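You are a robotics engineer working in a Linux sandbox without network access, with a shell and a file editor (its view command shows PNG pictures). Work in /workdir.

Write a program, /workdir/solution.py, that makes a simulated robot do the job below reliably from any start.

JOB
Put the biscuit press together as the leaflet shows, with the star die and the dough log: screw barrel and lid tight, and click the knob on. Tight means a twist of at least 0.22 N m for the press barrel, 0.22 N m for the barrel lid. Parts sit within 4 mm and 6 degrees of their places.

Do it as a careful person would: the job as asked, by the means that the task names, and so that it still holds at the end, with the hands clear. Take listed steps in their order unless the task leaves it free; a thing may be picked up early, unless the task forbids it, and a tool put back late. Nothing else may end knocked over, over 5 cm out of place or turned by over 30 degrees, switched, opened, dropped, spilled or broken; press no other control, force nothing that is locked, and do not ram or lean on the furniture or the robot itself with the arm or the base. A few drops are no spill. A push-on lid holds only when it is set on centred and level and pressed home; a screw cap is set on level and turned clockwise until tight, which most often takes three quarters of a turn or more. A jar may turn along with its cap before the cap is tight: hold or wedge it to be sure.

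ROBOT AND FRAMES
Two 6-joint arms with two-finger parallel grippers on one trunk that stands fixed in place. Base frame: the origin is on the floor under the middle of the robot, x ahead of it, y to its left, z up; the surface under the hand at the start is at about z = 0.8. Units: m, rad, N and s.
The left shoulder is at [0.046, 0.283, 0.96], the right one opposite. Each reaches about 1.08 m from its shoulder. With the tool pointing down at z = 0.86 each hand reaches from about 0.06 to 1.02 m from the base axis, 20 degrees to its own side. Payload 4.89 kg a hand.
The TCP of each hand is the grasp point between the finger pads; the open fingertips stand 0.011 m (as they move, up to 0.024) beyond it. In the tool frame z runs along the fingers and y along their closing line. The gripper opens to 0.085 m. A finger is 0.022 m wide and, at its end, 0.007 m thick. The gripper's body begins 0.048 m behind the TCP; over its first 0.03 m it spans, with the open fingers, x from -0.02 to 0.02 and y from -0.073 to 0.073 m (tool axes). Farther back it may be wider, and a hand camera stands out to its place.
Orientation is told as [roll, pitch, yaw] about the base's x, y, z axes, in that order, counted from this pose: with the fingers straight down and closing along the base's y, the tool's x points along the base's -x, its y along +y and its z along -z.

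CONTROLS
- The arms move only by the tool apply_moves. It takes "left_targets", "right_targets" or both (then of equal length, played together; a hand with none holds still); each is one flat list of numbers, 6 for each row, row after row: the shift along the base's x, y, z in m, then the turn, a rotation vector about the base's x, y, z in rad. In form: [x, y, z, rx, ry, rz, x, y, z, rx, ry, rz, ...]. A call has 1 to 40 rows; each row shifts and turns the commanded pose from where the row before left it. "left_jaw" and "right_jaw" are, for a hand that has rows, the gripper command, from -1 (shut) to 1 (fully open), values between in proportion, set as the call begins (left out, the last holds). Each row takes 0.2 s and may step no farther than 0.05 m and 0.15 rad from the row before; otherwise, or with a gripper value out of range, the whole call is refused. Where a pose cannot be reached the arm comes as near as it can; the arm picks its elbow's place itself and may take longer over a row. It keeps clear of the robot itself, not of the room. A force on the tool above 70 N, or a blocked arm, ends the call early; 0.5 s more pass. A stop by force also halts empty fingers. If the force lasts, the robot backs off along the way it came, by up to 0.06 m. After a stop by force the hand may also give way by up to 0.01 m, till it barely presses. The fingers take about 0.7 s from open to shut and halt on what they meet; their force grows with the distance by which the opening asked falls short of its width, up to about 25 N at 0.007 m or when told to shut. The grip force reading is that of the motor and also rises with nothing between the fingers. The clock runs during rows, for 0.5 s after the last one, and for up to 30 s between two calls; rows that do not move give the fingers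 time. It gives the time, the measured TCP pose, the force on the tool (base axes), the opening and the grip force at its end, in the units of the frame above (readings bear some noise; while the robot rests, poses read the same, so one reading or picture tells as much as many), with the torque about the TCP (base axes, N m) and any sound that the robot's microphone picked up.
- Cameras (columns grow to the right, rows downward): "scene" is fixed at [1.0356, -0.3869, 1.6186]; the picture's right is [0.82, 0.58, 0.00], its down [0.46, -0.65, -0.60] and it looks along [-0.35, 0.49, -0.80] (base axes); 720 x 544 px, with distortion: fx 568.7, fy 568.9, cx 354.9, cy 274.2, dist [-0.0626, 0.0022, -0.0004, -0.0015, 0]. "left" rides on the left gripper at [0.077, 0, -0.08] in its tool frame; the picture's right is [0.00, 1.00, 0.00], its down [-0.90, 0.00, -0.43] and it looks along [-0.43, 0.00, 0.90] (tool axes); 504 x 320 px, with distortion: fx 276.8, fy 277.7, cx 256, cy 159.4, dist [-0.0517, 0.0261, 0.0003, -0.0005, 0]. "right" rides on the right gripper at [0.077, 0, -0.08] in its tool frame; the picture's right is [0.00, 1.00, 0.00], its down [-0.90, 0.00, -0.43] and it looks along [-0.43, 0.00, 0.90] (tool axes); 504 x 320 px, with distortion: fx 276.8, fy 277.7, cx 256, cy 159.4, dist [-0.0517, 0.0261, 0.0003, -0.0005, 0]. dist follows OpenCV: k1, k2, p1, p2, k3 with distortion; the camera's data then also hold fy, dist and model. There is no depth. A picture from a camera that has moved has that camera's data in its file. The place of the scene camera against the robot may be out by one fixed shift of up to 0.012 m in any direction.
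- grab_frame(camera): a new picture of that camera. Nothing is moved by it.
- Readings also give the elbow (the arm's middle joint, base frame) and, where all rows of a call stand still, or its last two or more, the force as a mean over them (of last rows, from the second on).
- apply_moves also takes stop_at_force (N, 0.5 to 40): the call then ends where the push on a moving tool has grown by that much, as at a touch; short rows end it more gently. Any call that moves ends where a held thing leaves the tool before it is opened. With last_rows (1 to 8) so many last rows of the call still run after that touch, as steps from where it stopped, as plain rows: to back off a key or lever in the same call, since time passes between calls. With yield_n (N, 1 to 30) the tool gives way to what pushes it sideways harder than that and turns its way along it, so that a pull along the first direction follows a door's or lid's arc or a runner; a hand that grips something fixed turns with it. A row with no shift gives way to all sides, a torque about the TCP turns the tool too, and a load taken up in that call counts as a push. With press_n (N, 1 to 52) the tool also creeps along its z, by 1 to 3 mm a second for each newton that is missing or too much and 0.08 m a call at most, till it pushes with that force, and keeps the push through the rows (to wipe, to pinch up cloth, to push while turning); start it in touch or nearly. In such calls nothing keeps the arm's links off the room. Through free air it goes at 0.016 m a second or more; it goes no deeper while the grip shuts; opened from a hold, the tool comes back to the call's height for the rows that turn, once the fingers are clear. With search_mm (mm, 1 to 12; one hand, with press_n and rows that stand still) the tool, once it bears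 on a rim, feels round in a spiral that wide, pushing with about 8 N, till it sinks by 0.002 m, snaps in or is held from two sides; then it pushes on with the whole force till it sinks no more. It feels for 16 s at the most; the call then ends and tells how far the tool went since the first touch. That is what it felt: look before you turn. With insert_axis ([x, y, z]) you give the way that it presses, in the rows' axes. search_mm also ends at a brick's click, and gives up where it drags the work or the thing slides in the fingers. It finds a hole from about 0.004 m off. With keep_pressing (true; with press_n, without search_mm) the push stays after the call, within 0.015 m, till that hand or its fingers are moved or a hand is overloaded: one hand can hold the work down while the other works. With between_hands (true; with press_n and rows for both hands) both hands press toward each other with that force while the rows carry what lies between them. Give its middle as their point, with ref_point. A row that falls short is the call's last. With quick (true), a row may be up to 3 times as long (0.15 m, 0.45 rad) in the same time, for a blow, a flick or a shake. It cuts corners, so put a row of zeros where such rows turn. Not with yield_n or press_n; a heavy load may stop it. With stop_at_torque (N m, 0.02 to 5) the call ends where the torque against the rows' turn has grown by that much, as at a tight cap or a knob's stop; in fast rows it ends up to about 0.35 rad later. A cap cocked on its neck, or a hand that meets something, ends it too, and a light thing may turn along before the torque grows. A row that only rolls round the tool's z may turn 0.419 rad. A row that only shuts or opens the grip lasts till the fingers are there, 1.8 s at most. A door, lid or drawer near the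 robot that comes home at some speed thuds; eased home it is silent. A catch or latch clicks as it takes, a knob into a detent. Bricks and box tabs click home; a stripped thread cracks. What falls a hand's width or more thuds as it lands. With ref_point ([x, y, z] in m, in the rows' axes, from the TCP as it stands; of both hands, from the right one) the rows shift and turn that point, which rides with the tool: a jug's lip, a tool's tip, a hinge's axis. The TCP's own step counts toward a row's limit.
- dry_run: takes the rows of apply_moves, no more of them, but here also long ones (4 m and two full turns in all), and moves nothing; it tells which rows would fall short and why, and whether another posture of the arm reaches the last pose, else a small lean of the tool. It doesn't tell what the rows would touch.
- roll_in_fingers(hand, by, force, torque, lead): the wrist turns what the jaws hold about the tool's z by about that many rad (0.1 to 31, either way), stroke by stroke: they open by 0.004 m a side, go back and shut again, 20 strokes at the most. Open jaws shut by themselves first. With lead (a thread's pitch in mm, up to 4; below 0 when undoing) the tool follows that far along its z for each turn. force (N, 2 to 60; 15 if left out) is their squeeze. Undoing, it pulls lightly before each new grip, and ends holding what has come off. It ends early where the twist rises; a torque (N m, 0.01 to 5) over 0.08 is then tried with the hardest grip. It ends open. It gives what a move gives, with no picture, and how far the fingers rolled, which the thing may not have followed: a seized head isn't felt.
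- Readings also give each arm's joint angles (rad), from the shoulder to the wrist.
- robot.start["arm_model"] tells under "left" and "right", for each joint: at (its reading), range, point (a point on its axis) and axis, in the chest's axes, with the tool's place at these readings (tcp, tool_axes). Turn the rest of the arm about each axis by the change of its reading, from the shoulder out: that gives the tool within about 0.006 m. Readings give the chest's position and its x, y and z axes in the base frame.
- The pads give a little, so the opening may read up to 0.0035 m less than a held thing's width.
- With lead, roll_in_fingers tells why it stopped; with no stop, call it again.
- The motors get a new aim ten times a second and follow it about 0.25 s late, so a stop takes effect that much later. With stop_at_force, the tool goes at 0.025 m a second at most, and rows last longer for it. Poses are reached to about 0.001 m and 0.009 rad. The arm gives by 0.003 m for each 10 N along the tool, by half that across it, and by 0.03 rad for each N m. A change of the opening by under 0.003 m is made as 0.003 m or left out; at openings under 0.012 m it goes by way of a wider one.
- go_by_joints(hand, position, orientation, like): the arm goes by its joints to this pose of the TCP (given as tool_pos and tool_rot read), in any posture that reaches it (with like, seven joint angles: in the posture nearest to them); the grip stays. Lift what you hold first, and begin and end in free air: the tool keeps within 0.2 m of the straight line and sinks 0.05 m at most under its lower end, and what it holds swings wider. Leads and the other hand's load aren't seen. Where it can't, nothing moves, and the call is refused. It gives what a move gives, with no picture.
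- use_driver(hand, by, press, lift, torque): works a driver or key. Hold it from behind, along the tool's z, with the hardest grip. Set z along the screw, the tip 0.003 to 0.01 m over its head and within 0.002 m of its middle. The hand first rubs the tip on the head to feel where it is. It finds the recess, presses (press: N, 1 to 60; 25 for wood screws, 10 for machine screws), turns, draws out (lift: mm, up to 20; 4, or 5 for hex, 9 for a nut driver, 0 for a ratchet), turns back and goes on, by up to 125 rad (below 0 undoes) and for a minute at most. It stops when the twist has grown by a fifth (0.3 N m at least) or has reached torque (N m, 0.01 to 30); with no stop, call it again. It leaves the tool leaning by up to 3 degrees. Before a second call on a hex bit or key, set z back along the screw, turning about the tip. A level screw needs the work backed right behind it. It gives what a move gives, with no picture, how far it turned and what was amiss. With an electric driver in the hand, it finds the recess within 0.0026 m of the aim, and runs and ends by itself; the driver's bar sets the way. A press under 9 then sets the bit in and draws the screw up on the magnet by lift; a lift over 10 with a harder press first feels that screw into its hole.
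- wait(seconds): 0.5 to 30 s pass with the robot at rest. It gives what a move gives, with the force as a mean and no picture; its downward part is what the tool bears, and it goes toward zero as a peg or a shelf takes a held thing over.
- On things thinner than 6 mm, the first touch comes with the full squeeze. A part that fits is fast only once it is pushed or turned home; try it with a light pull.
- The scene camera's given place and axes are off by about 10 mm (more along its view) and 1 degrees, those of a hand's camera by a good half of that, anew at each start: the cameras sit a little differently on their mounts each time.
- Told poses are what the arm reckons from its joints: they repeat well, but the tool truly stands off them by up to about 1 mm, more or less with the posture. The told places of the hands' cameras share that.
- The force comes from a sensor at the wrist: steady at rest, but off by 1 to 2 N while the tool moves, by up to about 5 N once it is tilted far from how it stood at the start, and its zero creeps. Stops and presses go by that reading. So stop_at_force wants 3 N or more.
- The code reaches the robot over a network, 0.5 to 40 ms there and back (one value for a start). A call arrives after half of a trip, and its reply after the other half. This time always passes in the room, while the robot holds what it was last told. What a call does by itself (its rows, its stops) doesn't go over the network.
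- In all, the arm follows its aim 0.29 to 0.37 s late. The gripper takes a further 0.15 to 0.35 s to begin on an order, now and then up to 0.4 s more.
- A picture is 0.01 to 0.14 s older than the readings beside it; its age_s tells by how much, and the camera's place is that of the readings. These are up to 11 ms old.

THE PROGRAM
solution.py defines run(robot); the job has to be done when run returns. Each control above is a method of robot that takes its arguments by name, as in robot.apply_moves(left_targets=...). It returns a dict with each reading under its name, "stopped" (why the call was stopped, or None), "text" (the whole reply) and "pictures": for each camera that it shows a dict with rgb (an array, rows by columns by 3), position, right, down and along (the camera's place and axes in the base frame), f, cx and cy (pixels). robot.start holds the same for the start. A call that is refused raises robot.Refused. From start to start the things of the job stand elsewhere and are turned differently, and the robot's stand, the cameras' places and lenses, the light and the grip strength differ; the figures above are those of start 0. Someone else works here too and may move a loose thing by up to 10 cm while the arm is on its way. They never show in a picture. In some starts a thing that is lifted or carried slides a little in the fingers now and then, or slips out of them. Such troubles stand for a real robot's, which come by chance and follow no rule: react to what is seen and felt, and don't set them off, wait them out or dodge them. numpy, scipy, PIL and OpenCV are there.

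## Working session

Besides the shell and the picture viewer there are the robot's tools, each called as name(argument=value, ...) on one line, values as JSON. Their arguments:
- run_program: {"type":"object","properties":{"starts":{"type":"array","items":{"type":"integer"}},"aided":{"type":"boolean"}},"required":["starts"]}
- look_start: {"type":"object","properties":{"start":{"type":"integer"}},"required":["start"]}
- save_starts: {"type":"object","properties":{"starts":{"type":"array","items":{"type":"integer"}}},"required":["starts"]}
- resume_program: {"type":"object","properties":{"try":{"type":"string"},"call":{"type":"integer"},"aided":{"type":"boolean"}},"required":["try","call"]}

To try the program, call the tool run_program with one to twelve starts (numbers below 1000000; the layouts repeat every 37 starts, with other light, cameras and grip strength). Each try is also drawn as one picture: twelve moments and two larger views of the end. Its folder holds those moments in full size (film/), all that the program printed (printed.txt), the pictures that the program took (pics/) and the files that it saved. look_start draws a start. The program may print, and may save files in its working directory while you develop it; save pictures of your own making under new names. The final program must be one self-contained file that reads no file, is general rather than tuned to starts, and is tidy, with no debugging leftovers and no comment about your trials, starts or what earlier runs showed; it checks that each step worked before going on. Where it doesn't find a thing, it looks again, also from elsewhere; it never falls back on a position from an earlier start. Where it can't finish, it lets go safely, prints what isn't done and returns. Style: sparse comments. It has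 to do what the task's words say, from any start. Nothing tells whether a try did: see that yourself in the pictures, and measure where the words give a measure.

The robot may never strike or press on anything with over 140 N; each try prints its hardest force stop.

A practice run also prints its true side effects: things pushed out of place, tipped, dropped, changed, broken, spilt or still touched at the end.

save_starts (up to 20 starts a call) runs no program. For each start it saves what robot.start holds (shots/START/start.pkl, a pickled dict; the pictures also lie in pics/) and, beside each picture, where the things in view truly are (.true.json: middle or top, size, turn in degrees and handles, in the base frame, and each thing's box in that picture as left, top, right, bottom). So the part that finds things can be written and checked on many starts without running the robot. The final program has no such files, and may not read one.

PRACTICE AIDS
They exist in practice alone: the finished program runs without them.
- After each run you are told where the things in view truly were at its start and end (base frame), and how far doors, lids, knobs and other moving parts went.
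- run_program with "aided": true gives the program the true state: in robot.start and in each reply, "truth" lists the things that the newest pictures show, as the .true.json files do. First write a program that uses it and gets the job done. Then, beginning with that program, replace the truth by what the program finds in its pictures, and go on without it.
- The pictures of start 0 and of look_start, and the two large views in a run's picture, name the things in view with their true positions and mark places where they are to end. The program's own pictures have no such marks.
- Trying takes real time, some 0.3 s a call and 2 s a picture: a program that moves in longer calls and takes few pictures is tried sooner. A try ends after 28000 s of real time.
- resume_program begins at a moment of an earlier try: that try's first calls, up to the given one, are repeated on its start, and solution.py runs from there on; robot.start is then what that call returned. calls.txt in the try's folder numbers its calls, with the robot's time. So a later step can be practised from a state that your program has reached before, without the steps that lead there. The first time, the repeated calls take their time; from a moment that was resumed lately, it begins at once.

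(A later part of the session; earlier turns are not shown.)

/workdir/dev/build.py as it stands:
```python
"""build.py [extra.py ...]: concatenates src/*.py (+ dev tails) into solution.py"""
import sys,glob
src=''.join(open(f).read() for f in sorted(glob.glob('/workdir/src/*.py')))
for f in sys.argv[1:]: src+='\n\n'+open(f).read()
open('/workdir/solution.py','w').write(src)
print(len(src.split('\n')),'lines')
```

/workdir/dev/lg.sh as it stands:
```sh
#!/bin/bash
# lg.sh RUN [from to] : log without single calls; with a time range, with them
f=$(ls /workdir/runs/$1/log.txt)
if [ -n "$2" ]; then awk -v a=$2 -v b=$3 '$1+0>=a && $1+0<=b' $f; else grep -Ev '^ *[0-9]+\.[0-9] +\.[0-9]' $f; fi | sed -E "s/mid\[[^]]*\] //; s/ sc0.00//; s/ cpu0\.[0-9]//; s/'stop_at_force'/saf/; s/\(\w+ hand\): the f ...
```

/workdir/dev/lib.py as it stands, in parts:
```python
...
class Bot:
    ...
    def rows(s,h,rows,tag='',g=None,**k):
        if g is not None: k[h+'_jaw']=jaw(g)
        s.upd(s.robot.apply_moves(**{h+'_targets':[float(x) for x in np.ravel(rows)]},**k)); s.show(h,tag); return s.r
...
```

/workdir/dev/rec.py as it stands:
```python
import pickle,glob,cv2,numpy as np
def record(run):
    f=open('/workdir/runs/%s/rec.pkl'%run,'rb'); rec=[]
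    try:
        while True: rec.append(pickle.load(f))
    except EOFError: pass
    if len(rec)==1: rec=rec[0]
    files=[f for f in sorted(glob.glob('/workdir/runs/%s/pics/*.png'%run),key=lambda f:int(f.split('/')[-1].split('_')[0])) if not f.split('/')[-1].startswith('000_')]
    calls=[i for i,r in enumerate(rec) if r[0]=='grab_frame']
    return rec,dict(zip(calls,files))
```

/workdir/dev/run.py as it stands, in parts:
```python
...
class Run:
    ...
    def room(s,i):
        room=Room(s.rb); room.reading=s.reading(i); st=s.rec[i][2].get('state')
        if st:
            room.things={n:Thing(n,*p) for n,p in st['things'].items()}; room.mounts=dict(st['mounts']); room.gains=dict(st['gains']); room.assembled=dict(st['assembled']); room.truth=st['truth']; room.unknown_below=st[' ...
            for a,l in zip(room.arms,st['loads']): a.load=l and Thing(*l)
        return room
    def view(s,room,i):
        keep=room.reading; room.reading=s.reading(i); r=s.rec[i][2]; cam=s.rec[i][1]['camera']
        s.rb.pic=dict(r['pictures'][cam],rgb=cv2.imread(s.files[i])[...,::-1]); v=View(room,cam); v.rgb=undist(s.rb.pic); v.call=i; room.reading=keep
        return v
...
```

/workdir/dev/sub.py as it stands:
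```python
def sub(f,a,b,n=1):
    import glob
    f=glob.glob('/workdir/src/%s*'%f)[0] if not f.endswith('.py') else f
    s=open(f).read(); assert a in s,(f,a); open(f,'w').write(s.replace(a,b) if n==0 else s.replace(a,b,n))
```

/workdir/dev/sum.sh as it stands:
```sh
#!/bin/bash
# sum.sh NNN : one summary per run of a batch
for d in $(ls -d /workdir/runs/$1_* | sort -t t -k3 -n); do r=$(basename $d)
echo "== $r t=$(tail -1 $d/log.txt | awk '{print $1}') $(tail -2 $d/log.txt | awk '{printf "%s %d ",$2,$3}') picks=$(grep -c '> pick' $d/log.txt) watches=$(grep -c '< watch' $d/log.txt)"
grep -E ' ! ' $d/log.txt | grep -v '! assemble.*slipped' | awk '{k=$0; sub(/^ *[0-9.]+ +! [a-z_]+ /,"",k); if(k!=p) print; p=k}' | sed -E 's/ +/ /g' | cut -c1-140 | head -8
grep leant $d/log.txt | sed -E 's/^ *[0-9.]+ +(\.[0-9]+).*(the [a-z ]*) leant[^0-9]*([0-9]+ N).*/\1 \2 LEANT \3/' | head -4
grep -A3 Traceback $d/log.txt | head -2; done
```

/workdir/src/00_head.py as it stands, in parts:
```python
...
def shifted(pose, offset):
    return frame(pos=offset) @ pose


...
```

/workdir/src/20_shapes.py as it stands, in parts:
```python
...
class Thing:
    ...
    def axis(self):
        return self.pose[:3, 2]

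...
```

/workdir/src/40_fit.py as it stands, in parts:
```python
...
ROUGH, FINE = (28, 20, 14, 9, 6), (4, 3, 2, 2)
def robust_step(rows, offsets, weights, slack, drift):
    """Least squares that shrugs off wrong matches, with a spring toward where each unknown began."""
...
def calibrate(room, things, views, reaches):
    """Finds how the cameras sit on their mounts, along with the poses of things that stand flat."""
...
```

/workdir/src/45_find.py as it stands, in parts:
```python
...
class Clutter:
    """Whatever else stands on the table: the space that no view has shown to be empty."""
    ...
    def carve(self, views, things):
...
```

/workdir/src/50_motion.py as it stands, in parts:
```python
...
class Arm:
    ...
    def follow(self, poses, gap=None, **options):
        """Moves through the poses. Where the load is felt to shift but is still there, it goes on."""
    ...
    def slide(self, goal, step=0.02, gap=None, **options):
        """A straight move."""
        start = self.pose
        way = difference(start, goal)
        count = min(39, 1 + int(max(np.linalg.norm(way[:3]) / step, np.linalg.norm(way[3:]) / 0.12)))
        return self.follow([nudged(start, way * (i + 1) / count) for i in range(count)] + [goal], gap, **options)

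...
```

```bash
cd /workdir; dev/lg.sh 027_start6 451 500 | cut -c1-170 | grep -v plan_move; dev/lg.sh 027_start6 559 700 | cut -c1-170 | grep -v -e plan_move.none -e ' pic '| head -40;  dev/lg.sh 027_start6 1030 1057 | cut -c1-200
```

```text
 451.7 .52 l 29 [360.8 459.9 1239.4] F [0.8 1.0 1.4] g 85.0 
 451.7 > draw_out 
 488.6 .53 r 31 {'right_jaw': -1.0} [810.4 12.3 878.3] F [-0.3 -1.8 -0.4] g 0.0 
 490.1 .54 r 3 {saf: 6} [808.6 13.1 863.4] F [-0.3 -1.7 0.1] g 0.0 
 491.2 .55 r 2 {saf: 6} [808.6 13.1 863.6] F [-0.3 -1.4 -0.1] g 0.0 
 492.3 .56 r 2 {saf: 6} [807.8 13.9 862.7] F [0.3 -1.4 -0.4] g 0.0 
 493.6 .57 r 3 {saf: 6} [807.2 14.3 861.2] F [1.4 -1.3 2.2] g 0.0 
 494.9 .58 r 10 {saf: 3} [807.0 14.1 861.2] F [0.3 -1.7 0.9] g 0.0 ['stopped in row 3 
 497.9 .59 r 12 {'press_n': 5, 'insert_axis': [0, 0, -1]} [823.0 -12.5 843.1] F [-0.4 -1.2 -0.1] g 0.0 
 499.2 .60 r 3 [825.7 -13.9 873.2] F [-0.3 -1.0 -1.2] g 0.0 
 499.2 > locate die
 559.8 .80 l 29 [360.3 459.4 1240.0] F [0.8 1.5 1.3] g 85.0 
 559.8 > draw_out 
 596.5 .81 r 30 {'right_jaw': -1.0} [809.4 13.4 885.0] F [0.3 -1.9 -0.9] g 0.0 
 598.0 .82 r 3 {saf: 6} [806.7 15.6 870.1] F [-0.1 -1.7 -0.3] g 0.0 
 599.3 .83 r 3 {saf: 6} [806.5 15.7 867.1] F [-0.2 -1.8 -0.5] g 0.0 
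 601.9 .84 r 10 {saf: 3} [807.0 15.6 861.3] F [-0.7 -1.3 -0.1] g 0.0 ['stopped in row 10 
 604.8 .85 r 11 {'press_n': 5, 'insert_axis': [0, 0, -1]} [830.0 -3.5 859.3] F [-1.5 0.3 4.5] g 0.0 
 606.1 .86 r 3 [831.8 -6.1 886.2] F [-0.6 -1.3 -1.5] g 0.0 
 606.1 > locate die
 612.9 .87 r 30 [360.4 -459.9 1239.8] F [0.4 -1.4 -0.1] g 0.0 
 619.6 .88 l 29 [811.0 10.8 908.1] F [0.3 1.7 1.4] g 85.0 
 626.0 .90 l 28 [809.4 20.2 909.4] F [0.0 1.5 1.5] g 85.0 
 629.2 .92 l 12 [822.6 46.0 900.6] F [0.3 1.4 -0.3] g 85.0 
 629.2 < locate die tilt0.0 sc0.60 ERR[-0.4 0.3 -1.8] ttilt0 cpu1.2
 636.5 .94 l 28 [359.5 459.5 1239.8] F [0.0 0.9 1.5] g 85.0 
 636.5 < plan_move cost3.70 left tilt0 open62 lean0 hold[6.0 0.0 26.3] cpu16.4
 636.5 > pick die
 659.9 .95 l 31 {'left_jaw': 0.459} [842.6 3.7 898.0] F [0.3 1.3 1.2] g 62.4 
 661.5 .97 l 4 {'left_jaw': 0.459} [810.3 17.0 887.6] F [1.0 1.4 1.1] g 62.4 
 661.5 = pick die tilt0.0 sc0.60 ERR[0.2 0.1 -1.8] ttilt0 agree0.67 
 662.7 .99 l 2 [810.6 17.0 877.4] F [0.3 0.9 1.9] g 62.4 
 664.5 .100 l 4 {saf: 6} [811.0 16.2 853.3] F [-0.1 1.7 1.7] g 62.4 
 665.6 .101 l 2 {saf: 6} [810.3 17.1 852.6] F [0.2 0.7 1.4] g 62.4 
 666.7 .102 l 2 {saf: 6} [810.3 16.9 851.6] F [0.4 0.5 1.8] g 62.4 
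 666.7 = pick die tilt0.0 sc0.60 ERR[0.5 -0.0 -1.8] ttilt0 agree0.44 
 669.1 .104 l 2 {'left_jaw': -1.0} [810.3 16.9 851.6] F [0.2 0.7 1.7] g 45.2 
 670.9 .105 l 5 [811.3 17.1 887.2] F [0.6 1.0 -0.7] g 45.2 
 670.9 < pick 
 670.9 > insert 
 673.4 .106 l 8 [764.6 68.1 928.1] F [1.1 0.7 0.3] g 45.2 
 679.8 .108 r 27 [802.2 -5.2 989.1] F [-1.6 -2.9 -2.3] g 0.0 
 685.7 .110 r 23 [705.8 -8.2 980.5] F [0.2 -3.2 0.3] g 0.0 
 691.0 .113 r 22 [359.7 -459.6 1240.4] F [0.2 -1.5 -0.2] g 0.0 
 691.0 < watch 3 views die tilt5.2 ERR[-1.1 0.0 1.2] ttilt4 hold[7.5 0.3 26.5] lean-5.3 sc0.53 cpu1.7
 691.0 < find_mouth [0.0 0.0] standERR[-0.1 -0.2 -0.5] ttilt0 cpu1.7
 692.8 .114 l 2 [764.2 68.3 928.4] F [0.7 1.1 -0.2] g 45.2 
 699.2 .116 r 27 [802.8 -5.1 989.3] F [-1.0 -2.9 -1.8] g 0.0 
1031.7 .232 r 29 [360.1 -459.2 1239.5] F [0.6 -1.8 -0.3] g 0.0 
1031.7 < plan_move cost2.06 left tilt0 open55 lean0 hold[0.0 0.0 57.3] cpu4.7
1031.7 > pick log
1043.7 .233 l 33 {'left_jaw': 0.294} [738.8 -81.6 913.6] F [0.7 0.8 1.9] g 55.0 
1043.7 .234 pic left
1045.5 .235 l 5 {'left_jaw': 0.294} [678.6 -39.2 908.3] F [0.4 1.0 1.2] g 55.0 
1045.5 .236 pic left
1045.5 = pick log tilt0.0 sc0.70 ERR[0.1 -0.1 0.4] ttilt0 agree0.65 
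1046.7 .237 l 2 [677.9 -39.0 896.5] F [0.4 1.3 1.4] g 55.0 
1048.6 .238 l 4 {saf: 6} [677.8 -39.0 872.5] F [0.5 1.1 1.2] g 55.0 
1049.9 .239 l 3 {saf: 6} [677.9 -38.9 869.3] F [0.2 1.5 1.4] g 55.0 
1049.9 .240 pic left
1049.9 = pick log tilt0.0 sc0.70 ERR[0.1 -0.1 0.4] ttilt0 agree0.61 
1051.5 .241 l 2 {'left_jaw': -0.031} [677.9 -38.9 869.3] F [0.8 1.4 1.9] g 41.7 
1053.0 .242 l 1 {'left_jaw': -0.148} [677.9 -38.9 869.5] F [0.4 1.4 2.0] g 35.9 
1056.2 .244 l 5 [678.2 -39.3 908.6] F [0.9 1.0 0.4] g 35.1 ['stopped in row 5 (left hand): the held thing left the tool; the commanded pose is now the ']
1056.2 .245 pic left
1056.2 ! pick the log has slipped out of the fingers
1056.2 ! assemble the log has slipped out of the fingers
```

```bash
cd /workdir/dev; python3 - <<'E'
from run import *
R=Run('027_start6')
for i in range(240,247):
    k,a,q=R.rec[i]; t=q['state']['truth'].get('log'); print(i,k,q.get('left_finger_gap'),q.get('left_gripper_force'),t['centre'],t.get('tilt'),t['size'],[x['name'] for x in q.get('truth') or [] if 'log' in x['name']])
E
cd ..; grep -n -A8 "> pick log" runs/027_start6/log.txt | tail -0; grep -E "left_jaw': -0.1[0-9]*\}|right_jaw': -0.1[0-9]*\}" -A2 runs/027_start6/log.txt | cut -c1-120; dev/lg.sh 027_start6 1700 2300 | grep -E '[<>!]|left the' | grep -v -e ' = ' | cut -c1-150 | head -40
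```

```text
240 grab_frame None None [0.678, -0.039, 0.837] 0 [0.039, 0.039, 0.05] ['chilled dough log']
241 apply_moves 0.0417 0.1 [0.678, -0.039, 0.837] 0 [0.039, 0.039, 0.05] ['chilled dough log']
242 apply_moves 0.0359 1.5 [0.678, -0.039, 0.837] 0 [0.039, 0.039, 0.05] ['chilled dough log']
243 wait 0.0359 1.1 [0.678, -0.039, 0.837] 0 [0.039, 0.039, 0.05] ['chilled dough log']
244 apply_moves 0.0351 0.0 [0.683, -0.034, 0.837] 0 [0.039, 0.039, 0.05] ['chilled dough log']
245 grab_frame None None [0.683, -0.034, 0.837] 0 [0.039, 0.039, 0.05] ['chilled dough log']
246 apply_moves 0.0351 0.1 [0.683, -0.034, 0.837] 0 [0.039, 0.039, 0.05] ['chilled dough log']
1053.0    .242 l 1 {'left_jaw': -0.148} [677.9 -38.9 869.5] F [0.4 1.4 2.0] g 35.9 
1056.2    .244 l 5  [678.2 -39.3 908.6] F [0.9 1.0 0.4] g 35.1 ['stopped in row 5 (left hand): the held thing left the t
1056.2    .245 pic left
--
1262.7    .306 l 1 {'left_jaw': -0.148} [682.5 -33.8 869.2] F [0.4 0.9 2.1] g 36.7 
1265.8    .308 l 2 {'left_jaw': -0.031} [682.5 -33.8 869.3] F [0.4 1.0 1.3] g 42.1 
1267.1    .309 l 1 {'left_jaw': -0.148} [682.7 -33.8 869.3] F [-0.1 0.8 1.8] g 36.3 
1270.3    .311 l 5  [682.5 -33.9 908.8] F [0.1 0.2 0.1] g 36.3 
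1270.3    .312 pic left
--
1774.2     .476 l 2 {'left_jaw': -0.165} [763.5 70.0 997.8] F [-0.5 0.9 1.1] g 35.5 
1776.1     .477 l 6  [763.6 70.2 1065.0] F [0.0 0.8 0.6] g 35.5 
1776.1   > stands_on_press collar
1730.7 < pick 
1730.7 > insert 
1755.3 < watch 3 views collar tilt0.6 ERR[-0.0 -0.3 1.2] ttilt0 hold[6.8 -0.4 28.2] lean-9.3 sc0.48 cpu1.5
1755.3 < find_mouth [-0.2 0.7] standERR[0.2 -0.2 -0.5] ttilt0 cpu1.6
1772.7 > let_go collar tilt0.2 ERR[0.2 -0.9 0.8] ttilt1 rel[0.0 0.3 156.9]
1776.1 > stands_on_press collar
1790.8 < stands_on_press True None | stand tilt0.0 sc0.38 ERR[0.3 -0.2 -0.5] ttilt0 yaw86.5 cpu1.8
1790.8 > assemble knob
1790.8 > locate knob
1815.7 < locate knob tilt0.0 sc0.63 ERR[-0.5 -0.1 0.6] ttilt0
1823.2 < plan_move cost4.88 right tilt30 open54 lean-30 hold[10.0 0.0 37.7] cpu1.6
1823.2 > pick knob
1840.7 < pick 
1840.7 > insert 
1842.1 .502 r 14 [889.8 14.8 982.0] F [-0.4 -2.5 0.0] g 0.0 ['stopped in row 4 (right hand): the held thing left the tool; the commanded pose is now t
1842.1 ! insert the knob has slipped out of the fingers
1842.1 ! assemble the knob has slipped out of the fingers
1848.7 > survey 
1998.1 < survey 
1998.1 > assemble knob
1998.1 > locate knob
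2018.9 < locate knob tilt0.0 sc0.58 ERR[-0.1 0.2 0.6] ttilt0 cpu1.1
2026.5 < plan_move cost4.27 right tilt20 open54 lean-20 hold[2.8 0.0 39.2] cpu2.2
2026.5 > pick knob
2046.1 < pick 
2046.1 > insert 
2048.0 .566 r 14 [827.3 45.5 1041.3] F [-0.4 -2.6 0.1] g 0.0 ['stopped in row 6 (right hand): the held thing left the tool; the commanded pose is now 
2048.0 ! insert the knob has slipped out of the fingers
2048.0 ! assemble the knob has slipped out of the fingers
2054.6 > survey 
2204.5 < survey 
2204.5 > assemble knob
2204.5 > locate knob
2225.3 < locate knob tilt0.0 sc0.71 ERR[0.6 -0.4 0.6] ttilt0 cpu1.5
2233.5 < plan_move cost2.55 right tilt10 open54 lean-10 hold[-0.5 0.0 37.1] cpu4.1
2233.5 > pick knob
2255.8 < pick 
2255.8 > insert 
2280.8 < watch 3 views knob tilt0.3 ERR[0.2 -0.3 1.7] ttilt1 hold[-0.7 -0.5 36.0] lean-10.2 sc0.63 cpu1.8
2280.8 < find_mouth [-0.4 0.4] standERR[0.1 -0.4 -0.5] ttilt0 cpu1.9
```

```bash
cd /workdir/dev; python3 - <<'E'
from sub import sub
sub('00','from scipy import ndimage','from scipy import ndimage, sparse')
sub('40','weighted = rows.T * 4 * weights / (1 + ((offsets - rows @ step) / width) ** 2)','weighted = rows.T * (4 * weights / (1 + ((offsets - rows @ step) / width) ** 2))')
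sub('40','found.append((rows.reshape(len(points), -1), offsets, weights))','found.append((sparse.csr_array(rows.reshape(len(points), -1)), offsets, weights))')
sub('40','''        steps = robust_step(*map(np.concatenate, zip(*found)), slack, drift).reshape(-1, 6)''','''        rows, offsets, weights = zip(*found)
        steps = robust_step(sparse.vstack(rows), np.concatenate(offsets), np.concatenate(weights), slack, drift).reshape(-1, 6)''')
sub('70','''                    arm.slide(shifted(arm.pose, way), 0.003, press_n=5, insert_axis=[0, 0, -1])
''','''                    shares = np.clip(np.linspace(-0.5, 1, 18), 0, 1)
                    arm.follow([shifted(arm.pose, way * share) for share in shares], press_n=6, insert_axis=[0, 0, -1])
''')
E
cat > t9.py <<'E'
from run import *
import resource
R=Run('026_start6'); room=R.room(146); pics=[k for k in sorted(R.files) if 68<k<=145]
views=[R.view(room,k) for k in pics]; print(resource.getrusage(0).ru_maxrss//1000)
t0=time.time(); flat=[t for t in room.things.values() if t.axis[2]>.9999 and t.name!='leaflet']
calibrate(room,flat,views,FINE); print(time.time()-t0,resource.getrusage(0).ru_maxrss//1000,room.things['stand'].foot,room.things['lid'].foot,room.truth['lid']['centre'])
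room.clutter=Clutter(); room.clutter.carve(views,room.things.values()); print(resource.getrusage(0).ru_maxrss//1000)
E
python3 t9.py; cd ..; python3 dev/build.py dev/hooks.py
```

```text
288
3.8397915363311768 326 [0.75992139 0.06978644 0.8120453 ] [0.86549655 0.12581024 0.8120532 ] [0.865, 0.126, 0.82]
384
1869 lines
```

run_program(starts=[9,12,15,16,17,18,19,20,34], aided=true)

```text
start 9: the program ran to its end; ended at 1310 s after 459 calls; force stops 0; side effects: none; picture: runs/028_start9/film.png
truly, at the start (base frame, m): biscuit press stand middle [0.71, 0.07, 0.849], turned 90.0 degrees; star die middle [0.876, -0.112, 0.818], turned 64.0 degrees; chilled dough log middle [0.63, -0.039, 0.837], turned 7.0 degrees; press piston middle [0.635, 0.282, 0.849], turned 5.0 degrees; stop collar middle [0.878, -0.035, 0.82], turned 7.0 degrees; press barrel middle [0.649, 0.193, 0.842], turned -78.0 degrees; barrel lid middle [0.782, 0.224, 0.82], turned -166.0 degrees; press knob middle [0.879, 0.146, 0.826], turned 157.0 degrees; flower die middle [0.655, -0.11, 0.818], turned 90.0 degrees; weighing scale middle [0.562, -0.35, 0.858], turned -90.0 degrees; press leaflet middle [0.475, 0.06, 0.933], turned 89.0 degrees; dough block middle [0.525, 0.359, 0.811]; scale tare key middle [0.434, -0.39, 0.865], slid to -0.0 (shut 0.0, open 0.002); dough block middle [0.43, 0.342, 0.811]; ribbon die middle [0.8, -0.045, 0.818], turned 90.0 degrees; dough ball middle [0.703, 0.355, 0.82]
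truly, at the end (base frame, m): biscuit press stand middle [0.71, 0.07, 0.849], turned 89.0 degrees; press piston middle [0.711, 0.07, 0.983], turned -14.0 degrees; stop collar middle [0.71, 0.07, 0.976], turned 18.0 degrees; press barrel middle [0.71, 0.07, 0.918], turned 54.0 degrees; barrel lid middle [0.71, 0.07, 0.959], turned -165.0 degrees; press knob middle [0.711, 0.07, 1.024], turned 154.0 degrees; scale power key middle [0.434, -0.441, 0.865], slid to -0.0 (shut 0.0, open 0.002); scale tare key middle [0.434, -0.39, 0.865], slid to -0.0 (shut 0.0, open 0.002); rough dough lump middle [0.43, 0.425, 0.814]; dough ball middle [0.447, 0.509, 0.819]
truly, parts that move: scale tare key slides from 0 (shut) to 2 (open) mm: -0 at the start, -0 to -0 on the way, -0 at the end; scale power key slides from 0 (shut) to 2 (open) mm: -0 at the start, -0 to -0 on the way, -0 at the end
The press is put together.

start 12: the program ran to its end; ended at 1251 s after 438 calls; force stops 0; side effects: none; picture: runs/028_start12/film.png
truly, at the start (base frame, m): biscuit press stand middle [0.783, 0.114, 0.849], turned 7.0 degrees; star die middle [0.916, -0.084, 0.818], turned -11.0 degrees; chilled dough log middle [0.821, -0.064, 0.837], turned 170.0 degrees; press piston middle [0.865, 0.375, 0.837], turned 100.0 degrees; stop collar middle [0.694, 0.014, 0.82], turned 45.0 degrees; press barrel middle [0.724, 0.33, 0.836], turned 1.0 degrees; barrel lid middle [0.835, 0.23, 0.82], turned 90.0 degrees; press knob middle [0.948, 0.315, 0.814], turned 175.0 degrees; press leaflet middle [0.525, 0.11, 0.933], turned 90.0 degrees; scale tare key middle [0.484, -0.34, 0.865], slid to -0.0 (shut 0.0, open 0.002); weighing scale middle [0.612, -0.3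, 0.858], turned -90.0 degrees; dough block middle [0.479, 0.392, 0.811]; scale power key middle [0.484, -0.391, 0.865], slid to -0.0 (shut 0.0, open 0.002); dough block middle [0.574, 0.409, 0.811]; rough dough lump middle [0.48, 0.475, 0.814]; flower die middle [0.705, -0.06, 0.818], turned 90.0 degrees
truly, at the end (base frame, m): biscuit press stand middle [0.783, 0.114, 0.849], turned 3.0 degrees; press piston middle [0.783, 0.114, 0.983], turned 81.0 degrees; stop collar middle [0.783, 0.114, 0.976], turned 54.0 degrees; press barrel middle [0.783, 0.114, 0.918], turned 152.0 degrees; barrel lid middle [0.783, 0.114, 0.959], turned 83.0 degrees; press knob middle [0.783, 0.114, 1.024], turned 155.0 degrees; scale power key middle [0.484, -0.391, 0.865], slid to -0.0 (shut 0.0, open 0.002); scale tare key middle [0.484, -0.34, 0.865], slid to -0.0 (shut 0.0, open 0.002); rough dough lump middle [0.48, 0.475, 0.814]
truly, parts that move: scale tare key slides from 0 (shut) to 2 (open) mm: -0 at the start, -0 to -0 on the way, -0 at the end; scale power key slides from 0 (shut) to 2 (open) mm: -0 at the start, -0 to -0 on the way, -0 at the end
The press is put together.

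start 15: the program ran to its end; ended at 1796 s after 696 calls; force stops 0; side effects: none; picture: runs/028_start15/film.png
truly, at the start (base frame, m): biscuit press stand middle [0.71, -0.03, 0.849], turned 90.0 degrees; star die middle [0.842, -0.261, 0.814], turned 77.0 degrees; chilled dough log middle [0.828, -0.043, 0.837], turned -146.0 degrees; press piston middle [0.618, 0.174, 0.849], turned -77.0 degrees; stop collar middle [0.705, -0.153, 0.82], turned -168.0 degrees; press barrel middle [0.665, 0.105, 0.856], turned 90.0 degrees; barrel lid middle [0.785, 0.08, 0.82], turned 90.0 degrees; press knob middle [0.83, 0.15, 0.826], turned 90.0 degrees; press leaflet middle [0.475, -0.04, 0.933], turned 90.0 degrees; dough block middle [0.525, 0.259, 0.811]; flower die middle [0.655, -0.21, 0.818], turned 90.0 degrees; dough block middle [0.429, 0.242, 0.811]; rough dough lump middle [0.43, 0.325, 0.814]; dough ball middle [0.703, 0.255, 0.82]; weighing scale middle [0.562, -0.45, 0.858], turned -90.0 degrees; dough ball middle [0.628, 0.343, 0.817]
truly, at the end (base frame, m): biscuit press stand middle [0.709, -0.03, 0.849], turned 88.0 degrees; press piston middle [0.71, -0.031, 0.983], turned -105.0 degrees; stop collar middle [0.71, -0.03, 0.976], turned 175.0 degrees; press barrel middle [0.709, -0.03, 0.918], turned 75.0 degrees; barrel lid middle [0.709, -0.03, 0.959], turned 61.0 degrees; press knob middle [0.71, -0.031, 1.024], turned 70.0 degrees; scale tare key middle [0.434, -0.49, 0.865], slid to -0.0 (shut 0.0, open 0.002); scale power key middle [0.434, -0.541, 0.865], slid to -0.0 (shut 0.0, open 0.002); dough ball middle [0.435, 0.48, 0.818]; dough ball middle [0.447, 0.409, 0.819]; dough ball middle [0.431, 0.562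, 0.818]; weighing scale middle [0.562, -0.45, 0.858], turned -90.0 degrees; dough ball middle [0.506, 0.467, 0.818]
truly, parts that move: scale tare key slides from 0 (shut) to 2 (open) mm: -0 at the start, -0 to -0 on the way, -0 at the end; scale power key slides from 0 (shut) to 2 (open) mm: -0 at the start, -0 to -0 on the way, -0 at the end
Looking again: the die won't go in
The press is put together.

start 16: the program ran to its end; ended at 1681 s after 578 calls; force stops 0; side effects: bp dough broken; picture: runs/028_start16/film.png
truly, at the start (base frame, m): biscuit press stand middle [0.835, -0.046, 0.849], turned -178.0 degrees; star die middle [0.695, -0.099, 0.818], turned -74.0 degrees; chilled dough log middle [0.807, -0.226, 0.837], turned -171.0 degrees; press piston middle [0.821, 0.188, 0.849], turned -147.0 degrees; stop collar middle [0.877, -0.236, 0.82], turned 155.0 degrees; press barrel middle [0.706, 0.145, 0.842], turned -135.0 degrees; barrel lid middle [0.832, 0.101, 0.82], turned -176.0 degrees; press knob middle [0.923, 0.086, 0.826], turned 66.0 degrees; dough block middle [0.574, 0.259, 0.811]; dough block middle [0.479, 0.242, 0.811]; press leaflet middle [0.525, -0.04, 0.933], turned 90.0 degrees; scale tare key middle [0.484, -0.49, 0.865], slid to -0.0 (shut 0.0, open 0.002); rough dough lump middle [0.48, 0.325, 0.814]; dough ball middle [0.678, 0.343, 0.817]; dough ball middle [0.753, 0.255, 0.82]; weighing scale middle [0.612, -0.45, 0.858], turned -90.0 degrees
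truly, at the end (base frame, m): biscuit press stand middle [0.836, -0.045, 0.849], turned 179.0 degrees; press piston middle [0.835, -0.045, 0.983], turned -169.0 degrees; stop collar middle [0.835, -0.045, 0.976], turned 171.0 degrees; press barrel middle [0.836, -0.045, 0.918], turned 92.0 degrees; barrel lid middle [0.836, -0.045, 0.959], turned 167.0 degrees; press knob middle [0.835, -0.045, 1.024], turned 51.0 degrees; scale tare key middle [0.484, -0.49, 0.865], slid to -0.0 (shut 0.0, open 0.002); scale power key middle [0.484, -0.541, 0.865], slid to -0.0 (shut 0.0, open 0.002); dough ball middle [0.497, 0.409, 0.819]
truly, parts that move: scale tare key slides from 0 (shut) to 2 (open) mm: -0 at the start, -0 to -0 on the way, -0 at the end; scale power key slides from 0 (shut) to 2 (open) mm: -0 at the start, -0 to -0 on the way, -0 at the end
Looking again: the log has slipped out of the fingers
The press is put together.

start 17: the program ran to its end; ended at 1427 s after 521 calls; force stops 0; side effects: none; picture: runs/028_start17/film.png
truly, at the start (base frame, m): biscuit press stand middle [0.66, 0.02, 0.849], turned 90.0 degrees; star die middle [0.79, -0.205, 0.816], turned -131.0 degrees; chilled dough log middle [0.674, -0.093, 0.837], turned -5.0 degrees; press piston middle [0.742, 0.284, 0.837], turned 0.0 degrees; stop collar middle [0.809, -0.078, 0.82], turned -38.0 degrees; press barrel middle [0.611, 0.144, 0.842], turned 176.0 degrees; barrel lid middle [0.768, 0.192, 0.82], turned 81.0 degrees; press knob middle [0.808, 0.032, 0.826], turned -114.0 degrees; weighing scale middle [0.512, -0.4, 0.858], turned -90.0 degrees; dough ball middle [0.653, 0.305, 0.82]; flower die middle [0.605, -0.16, 0.818], turned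 90.0 degrees; dough block middle [0.475, 0.309, 0.811]; scale tare key middle [0.384, -0.44, 0.865], slid to -0.0 (shut 0.0, open 0.002); dough ball middle [0.578, 0.393, 0.817]; press leaflet middle [0.425, 0.01, 0.933], turned 90.0 degrees; dough ball middle [0.647, 0.383, 0.82]
truly, at the end (base frame, m): biscuit press stand middle [0.661, 0.02, 0.849], turned 84.0 degrees; press piston middle [0.661, 0.02, 0.983], turned -31.0 degrees; stop collar middle [0.661, 0.02, 0.976], turned -17.0 degrees; press barrel middle [0.661, 0.02, 0.918], turned 25.0 degrees; barrel lid middle [0.661, 0.02, 0.959], turned 63.0 degrees; press knob middle [0.661, 0.02, 1.024], turned -115.0 degrees; scale tare key middle [0.384, -0.44, 0.865], slid to -0.0 (shut 0.0, open 0.002); scale power key middle [0.384, -0.491, 0.865], slid to -0.0 (shut 0.0, open 0.002); dough ball middle [0.397, 0.459, 0.819]; weighing scale middle [0.512, -0.4, 0.858], turned -90.0 degrees; dough ball middle [0.385, 0.53, 0.818]; rough dough lump middle [0.38, 0.375, 0.814]; dough ball middle [0.456, 0.517, 0.818]; dough ball middle [0.479, 0.453, 0.819]; dough ball middle [0.381, 0.612, 0.818]
truly, parts that move: scale tare key slides from 0 (shut) to 2 (open) mm: -0 at the start, -0 to -0 on the way, -0 at the end; scale power key slides from 0 (shut) to 2 (open) mm: -0 at the start, -0 to -0 on the way, -0 at the end
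The press is put together.

start 18: the program ran to its end; ended at 1342 s after 466 calls; force stops 0; side effects: none; picture: runs/028_start18/film.png
truly, at the start (base frame, m): biscuit press stand middle [0.679, -0.031, 0.849], turned 8.0 degrees; star die middle [0.727, -0.257, 0.815], turned -59.0 degrees; chilled dough log middle [0.821, -0.114, 0.837], turned -40.0 degrees; press piston middle [0.755, 0.231, 0.837], turned 90.0 degrees; stop collar middle [0.808, -0.183, 0.82], turned 118.0 degrees; press barrel middle [0.641, 0.137, 0.842], turned 141.0 degrees; barrel lid middle [0.772, 0.134, 0.82], turned 75.0 degrees; press knob middle [0.814, 0.033, 0.826], turned -135.0 degrees; dough ball middle [0.653, 0.255, 0.82]; flower die middle [0.605, -0.21, 0.818], turned 90.0 degrees; dough block middle [0.475, 0.259, 0.811]; dough ball middle [0.578, 0.343, 0.817]; dough ball middle [0.647, 0.333, 0.82]; weighing scale middle [0.512, -0.45, 0.858], turned -90.0 degrees; ribbon die middle [0.75, -0.145, 0.818], turned 90.0 degrees; dough block middle [0.379, 0.242, 0.811]
truly, at the end (base frame, m): biscuit press stand middle [0.679, -0.031, 0.849], turned 5.0 degrees; press piston middle [0.68, -0.031, 0.983], turned 60.0 degrees; stop collar middle [0.679, -0.031, 0.976], turned 115.0 degrees; press barrel middle [0.679, -0.031, 0.918], turned 32.0 degrees; barrel lid middle [0.679, -0.031, 0.959], turned 65.0 degrees; press knob middle [0.68, -0.031, 1.024], turned -147.0 degrees; scale tare key middle [0.384, -0.49, 0.865], slid to -0.0 (shut 0.0, open 0.002); scale power key middle [0.384, -0.541, 0.865], slid to -0.0 (shut 0.0, open 0.002); weighing scale middle [0.512, -0.45, 0.858], turned -90.0 degrees; dough ball middle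 [0.385, 0.48, 0.818]; dough ball middle [0.397, 0.409, 0.819]; dough ball middle [0.456, 0.467, 0.818]; dough ball middle [0.381, 0.562, 0.818]; dough ball middle [0.479, 0.403, 0.819]; dough ball middle [0.463, 0.554, 0.819]; rough dough lump middle [0.38, 0.325, 0.814]
truly, parts that move: scale tare key slides from 0 (shut) to 2 (open) mm: -0 at the start, -0 to -0 on the way, -0 at the end; scale power key slides from 0 (shut) to 2 (open) mm: -0 at the start, -0 to -0 on the way, -0 at the end
The press is put together.

start 19: the program ran to its end; ended at 1325 s after 458 calls; force stops 0; side effects: none; picture: runs/028_start19/film.png
truly, at the start (base frame, m): biscuit press stand middle [0.642, 0.051, 0.849], turned 101.0 degrees; star die middle [0.612, -0.066, 0.818], turned -76.0 degrees; chilled dough log middle [0.827, 0.005, 0.837], turned -147.0 degrees; press piston middle [0.685, 0.232, 0.849], turned 102.0 degrees; stop collar middle [0.753, -0.19, 0.82], turned -17.0 degrees; press barrel middle [0.597, 0.211, 0.841], turned 120.0 degrees; barrel lid middle [0.762, 0.113, 0.82], turned 11.0 degrees; press knob middle [0.856, -0.072, 0.814], turned -97.0 degrees; dough ball middle [0.653, 0.305, 0.82]; flower die middle [0.605, -0.16, 0.818], turned 90.0 degrees; dough block middle [0.474, 0.309, 0.811]; dough ball middle [0.647, 0.383, 0.82]; press leaflet middle [0.425, 0.01, 0.933], turned 90.0 degrees; dough ball middle [0.578, 0.393, 0.817]; weighing scale middle [0.512, -0.4, 0.858], turned -90.0 degrees; small blue board middle [0.69, 0.02, 0.806], turned 90.0 degrees
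truly, at the end (base frame, m): biscuit press stand middle [0.642, 0.051, 0.849], turned 101.0 degrees; press piston middle [0.642, 0.051, 0.983], turned 70.0 degrees; stop collar middle [0.642, 0.051, 0.976], turned 4.0 degrees; press barrel middle [0.642, 0.051, 0.918], turned 76.0 degrees; barrel lid middle [0.642, 0.051, 0.959], turned 12.0 degrees; press knob middle [0.642, 0.051, 1.024], turned -69.0 degrees; scale tare key middle [0.384, -0.44, 0.865], slid to -0.0 (shut 0.0, open 0.002); scale power key middle [0.384, -0.491, 0.865], slid to -0.0 (shut 0.0, open 0.002); dough ball middle [0.397, 0.459, 0.819]; weighing scale middle [0.512, -0.4, 0.858], turned -90.0 degrees; dough ball middle [0.385, 0.53, 0.818]; rough dough lump middle [0.38, 0.375, 0.814]; dough ball middle [0.456, 0.518, 0.818]; dough ball middle [0.479, 0.453, 0.819]; dough ball middle [0.381, 0.612, 0.818]
truly, parts that move: scale tare key slides from 0 (shut) to 2 (open) mm: -0 at the start, -0 to -0 on the way, -0 at the end; scale power key slides from 0 (shut) to 2 (open) mm: -0 at the start, -0 to -0 on the way, -0 at the end
The press is put together.

start 20: the program ran to its end; ended at 1190 s after 426 calls; force stops 0; side effects: none; picture: runs/028_start20/film.png
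truly, at the start (base frame, m): biscuit press stand middle [0.61, 0.02, 0.849], turned 90.0 degrees; star die middle [0.629, -0.14, 0.818], turned 140.0 degrees; chilled dough log middle [0.778, 0.001, 0.837], turned -152.0 degrees; press piston middle [0.52, 0.232, 0.849], turned 95.0 degrees; stop collar middle [0.543, -0.084, 0.82], turned 68.0 degrees; press barrel middle [0.565, 0.155, 0.856], turned 90.0 degrees; barrel lid middle [0.71, 0.19, 0.82], turned 9.0 degrees; press knob middle [0.804, 0.062, 0.814], turned 8.0 degrees; flower die middle [0.555, -0.16, 0.818], turned 90.0 degrees; dough ball middle [0.603, 0.305, 0.82]; weighing scale middle [0.462, -0.4, 0.858], turned -90.0 degrees; wooden biscuit press middle [0.735, -0.455, 0.843], turned -90.0 degrees; dough ball middle [0.597, 0.383, 0.82]; ribbon die middle [0.7, -0.095, 0.818], turned 90.0 degrees; dough ball middle [0.528, 0.393, 0.817]; dough block middle [0.424, 0.309, 0.811]
truly, at the end (base frame, m): biscuit press stand middle [0.61, 0.02, 0.849], turned 81.0 degrees; press piston middle [0.61, 0.02, 0.983], turned 79.0 degrees; stop collar middle [0.61, 0.02, 0.976], turned 72.0 degrees; press barrel middle [0.61, 0.02, 0.918], turned 57.0 degrees; barrel lid middle [0.61, 0.02, 0.959], turned -24.0 degrees; press knob middle [0.61, 0.02, 1.024], turned -16.0 degrees; scale tare key middle [0.334, -0.44, 0.865], slid to -0.0 (shut 0.0, open 0.002); scale power key middle [0.334, -0.491, 0.865], slid to -0.0 (shut 0.0, open 0.002); weighing scale middle [0.462, -0.4, 0.858], turned -90.0 degrees; dough ball middle [0.347, 0.459, 0.819]; dough ball middle [0.429, 0.453, 0.819]; dough ball middle [0.406, 0.518, 0.818]; dough ball middle [0.335, 0.53, 0.818]; rough dough lump middle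 [0.33, 0.375, 0.814]; dough ball middle [0.495, 0.485, 0.819]; dough ball middle [0.331, 0.612, 0.818]
truly, parts that move: scale tare key slides from 0 (shut) to 2 (open) mm: -0 at the start, -0 to -0 on the way, -0 at the end; scale power key slides from 0 (shut) to 2 (open) mm: -0 at the start, -0 to -0 on the way, -0 at the end
The press is put together.

start 34: the program ran to its end; ended at 1348 s after 440 calls; force stops 1, the hardest at 70 N; side effects: none; picture: runs/028_start34/film.png
truly, at the start (base frame, m): biscuit press stand middle [0.81, 0.02, 0.849], turned 90.0 degrees; star die middle [0.956, -0.024, 0.818], turned 42.0 degrees; chilled dough log middle [0.844, -0.179, 0.837], turned 169.0 degrees; press piston middle [0.907, 0.302, 0.837], turned -54.0 degrees; stop collar middle [0.84, -0.084, 0.82], turned 49.0 degrees; press barrel middle [0.765, 0.155, 0.856], turned 90.0 degrees; barrel lid middle [0.923, 0.213, 0.82], turned -69.0 degrees; press knob middle [0.967, 0.063, 0.826], turned 44.0 degrees; press leaflet middle [0.575, 0.004, 0.933], turned 90.0 degrees; flower die middle [0.755, -0.16, 0.818], turned 90.0 degrees; weighing scale middle [0.662, -0.4, 0.858], turned -90.0 degrees; scale tare key middle [0.534, -0.44, 0.865], slid to -0.0 (shut 0.0, open 0.002); dough block middle [0.529, 0.292, 0.811]; dough block middle [0.625, 0.309, 0.811]; rough dough lump middle [0.53, 0.375, 0.814]; ribbon die middle [0.9, -0.095, 0.818], turned 90.0 degrees
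truly, at the end (base frame, m): biscuit press stand middle [0.779, -0.12, 0.849], turned 110.0 degrees; chilled dough log middle [0.827, -0.216, 0.837], turned 162.0 degrees; press piston middle [0.907, 0.302, 0.837], turned -54.0 degrees; stop collar middle [0.827, -0.185, 0.82], turned 56.0 degrees; press barrel middle [0.779, -0.12, 0.923], turned -84.0 degrees; barrel lid middle [0.905, 0.163, 0.82], turned -69.0 degrees; press knob middle [0.947, 0.014, 0.826], turned 43.0 degrees; scale tare key middle [0.534, -0.442, 0.865], slid to -0.0 (shut 0.0, open 0.002); scale power key middle [0.533, -0.493, 0.865], slid to -0.0 (shut 0.0, open 0.002)
truly, parts that move: scale tare key slides from 0 (shut) to 2 (open) mm: -0 at the start, -0 to -0 on the way, -0 at the end; scale power key slides from 0 (shut) to 2 (open) mm: -0 at the start, -0 to -0 on the way, -0 at the end
Looking again: the barrel has slipped out of the fingers
Looking again: the right arm was stopped on its way: stopped in row 10 (right hand): the held thing left the tool; the commanded pose is now the measured one
Looking again: the barrel is not to be seen
Looking again: the barrel is not to be seen
Looking again: the left arm was stopped on its way: stopped in row 6 (left hand): the force on the tool passed its limit at 70 N (the readings are from after the stop); the commanded pose is now the measured one
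Not done: barrel, log, piston, lid, collar, knob
```

```bash
cd /workdir; dev/sum.sh 028
```

```text
== 028_start9 t=1310.0 cpu 151 maxrss 298  picks=8 watches=10
== 028_start12 t=1251.2 cpu 151 maxrss 295  picks=7 watches=9
== 028_start15 t=1796.2 cpu 221 maxrss 306  picks=8 watches=17
 438.5 ! insert the die won't go in
== 028_start16 t=1681.2 cpu 207 maxrss 296  picks=10 watches=11
 393.5 ! pick the barrel is no longer where it was
 695.5 ! insert the log has slipped out of the fingers
== 028_start17 t=1426.7 cpu 177 maxrss 284  picks=9 watches=11
== 028_start18 t=1341.7 cpu 154 maxrss 298  picks=8 watches=9
== 028_start19 t=1324.9 cpu 172 maxrss 295  picks=8 watches=9
== 028_start20 t=1190.3 cpu 174 maxrss 293  picks=7 watches=8
== 028_start34 t=1348.3 cpu 205 maxrss 328  picks=2 watches=4
 444.6 ! insert the barrel has slipped out of the fingers
 666.7 ! survey the right arm was stopped on its way: stopped in row 10 (right hand): the held thing left the tool; the commanded pose is no
 935.6 ! locate the barrel is not to be seen
1341.2 ! survey the left arm was stopped on its way: stopped in row 6 (left hand): the force on the tool passed its limit at 70 N (the readi
```

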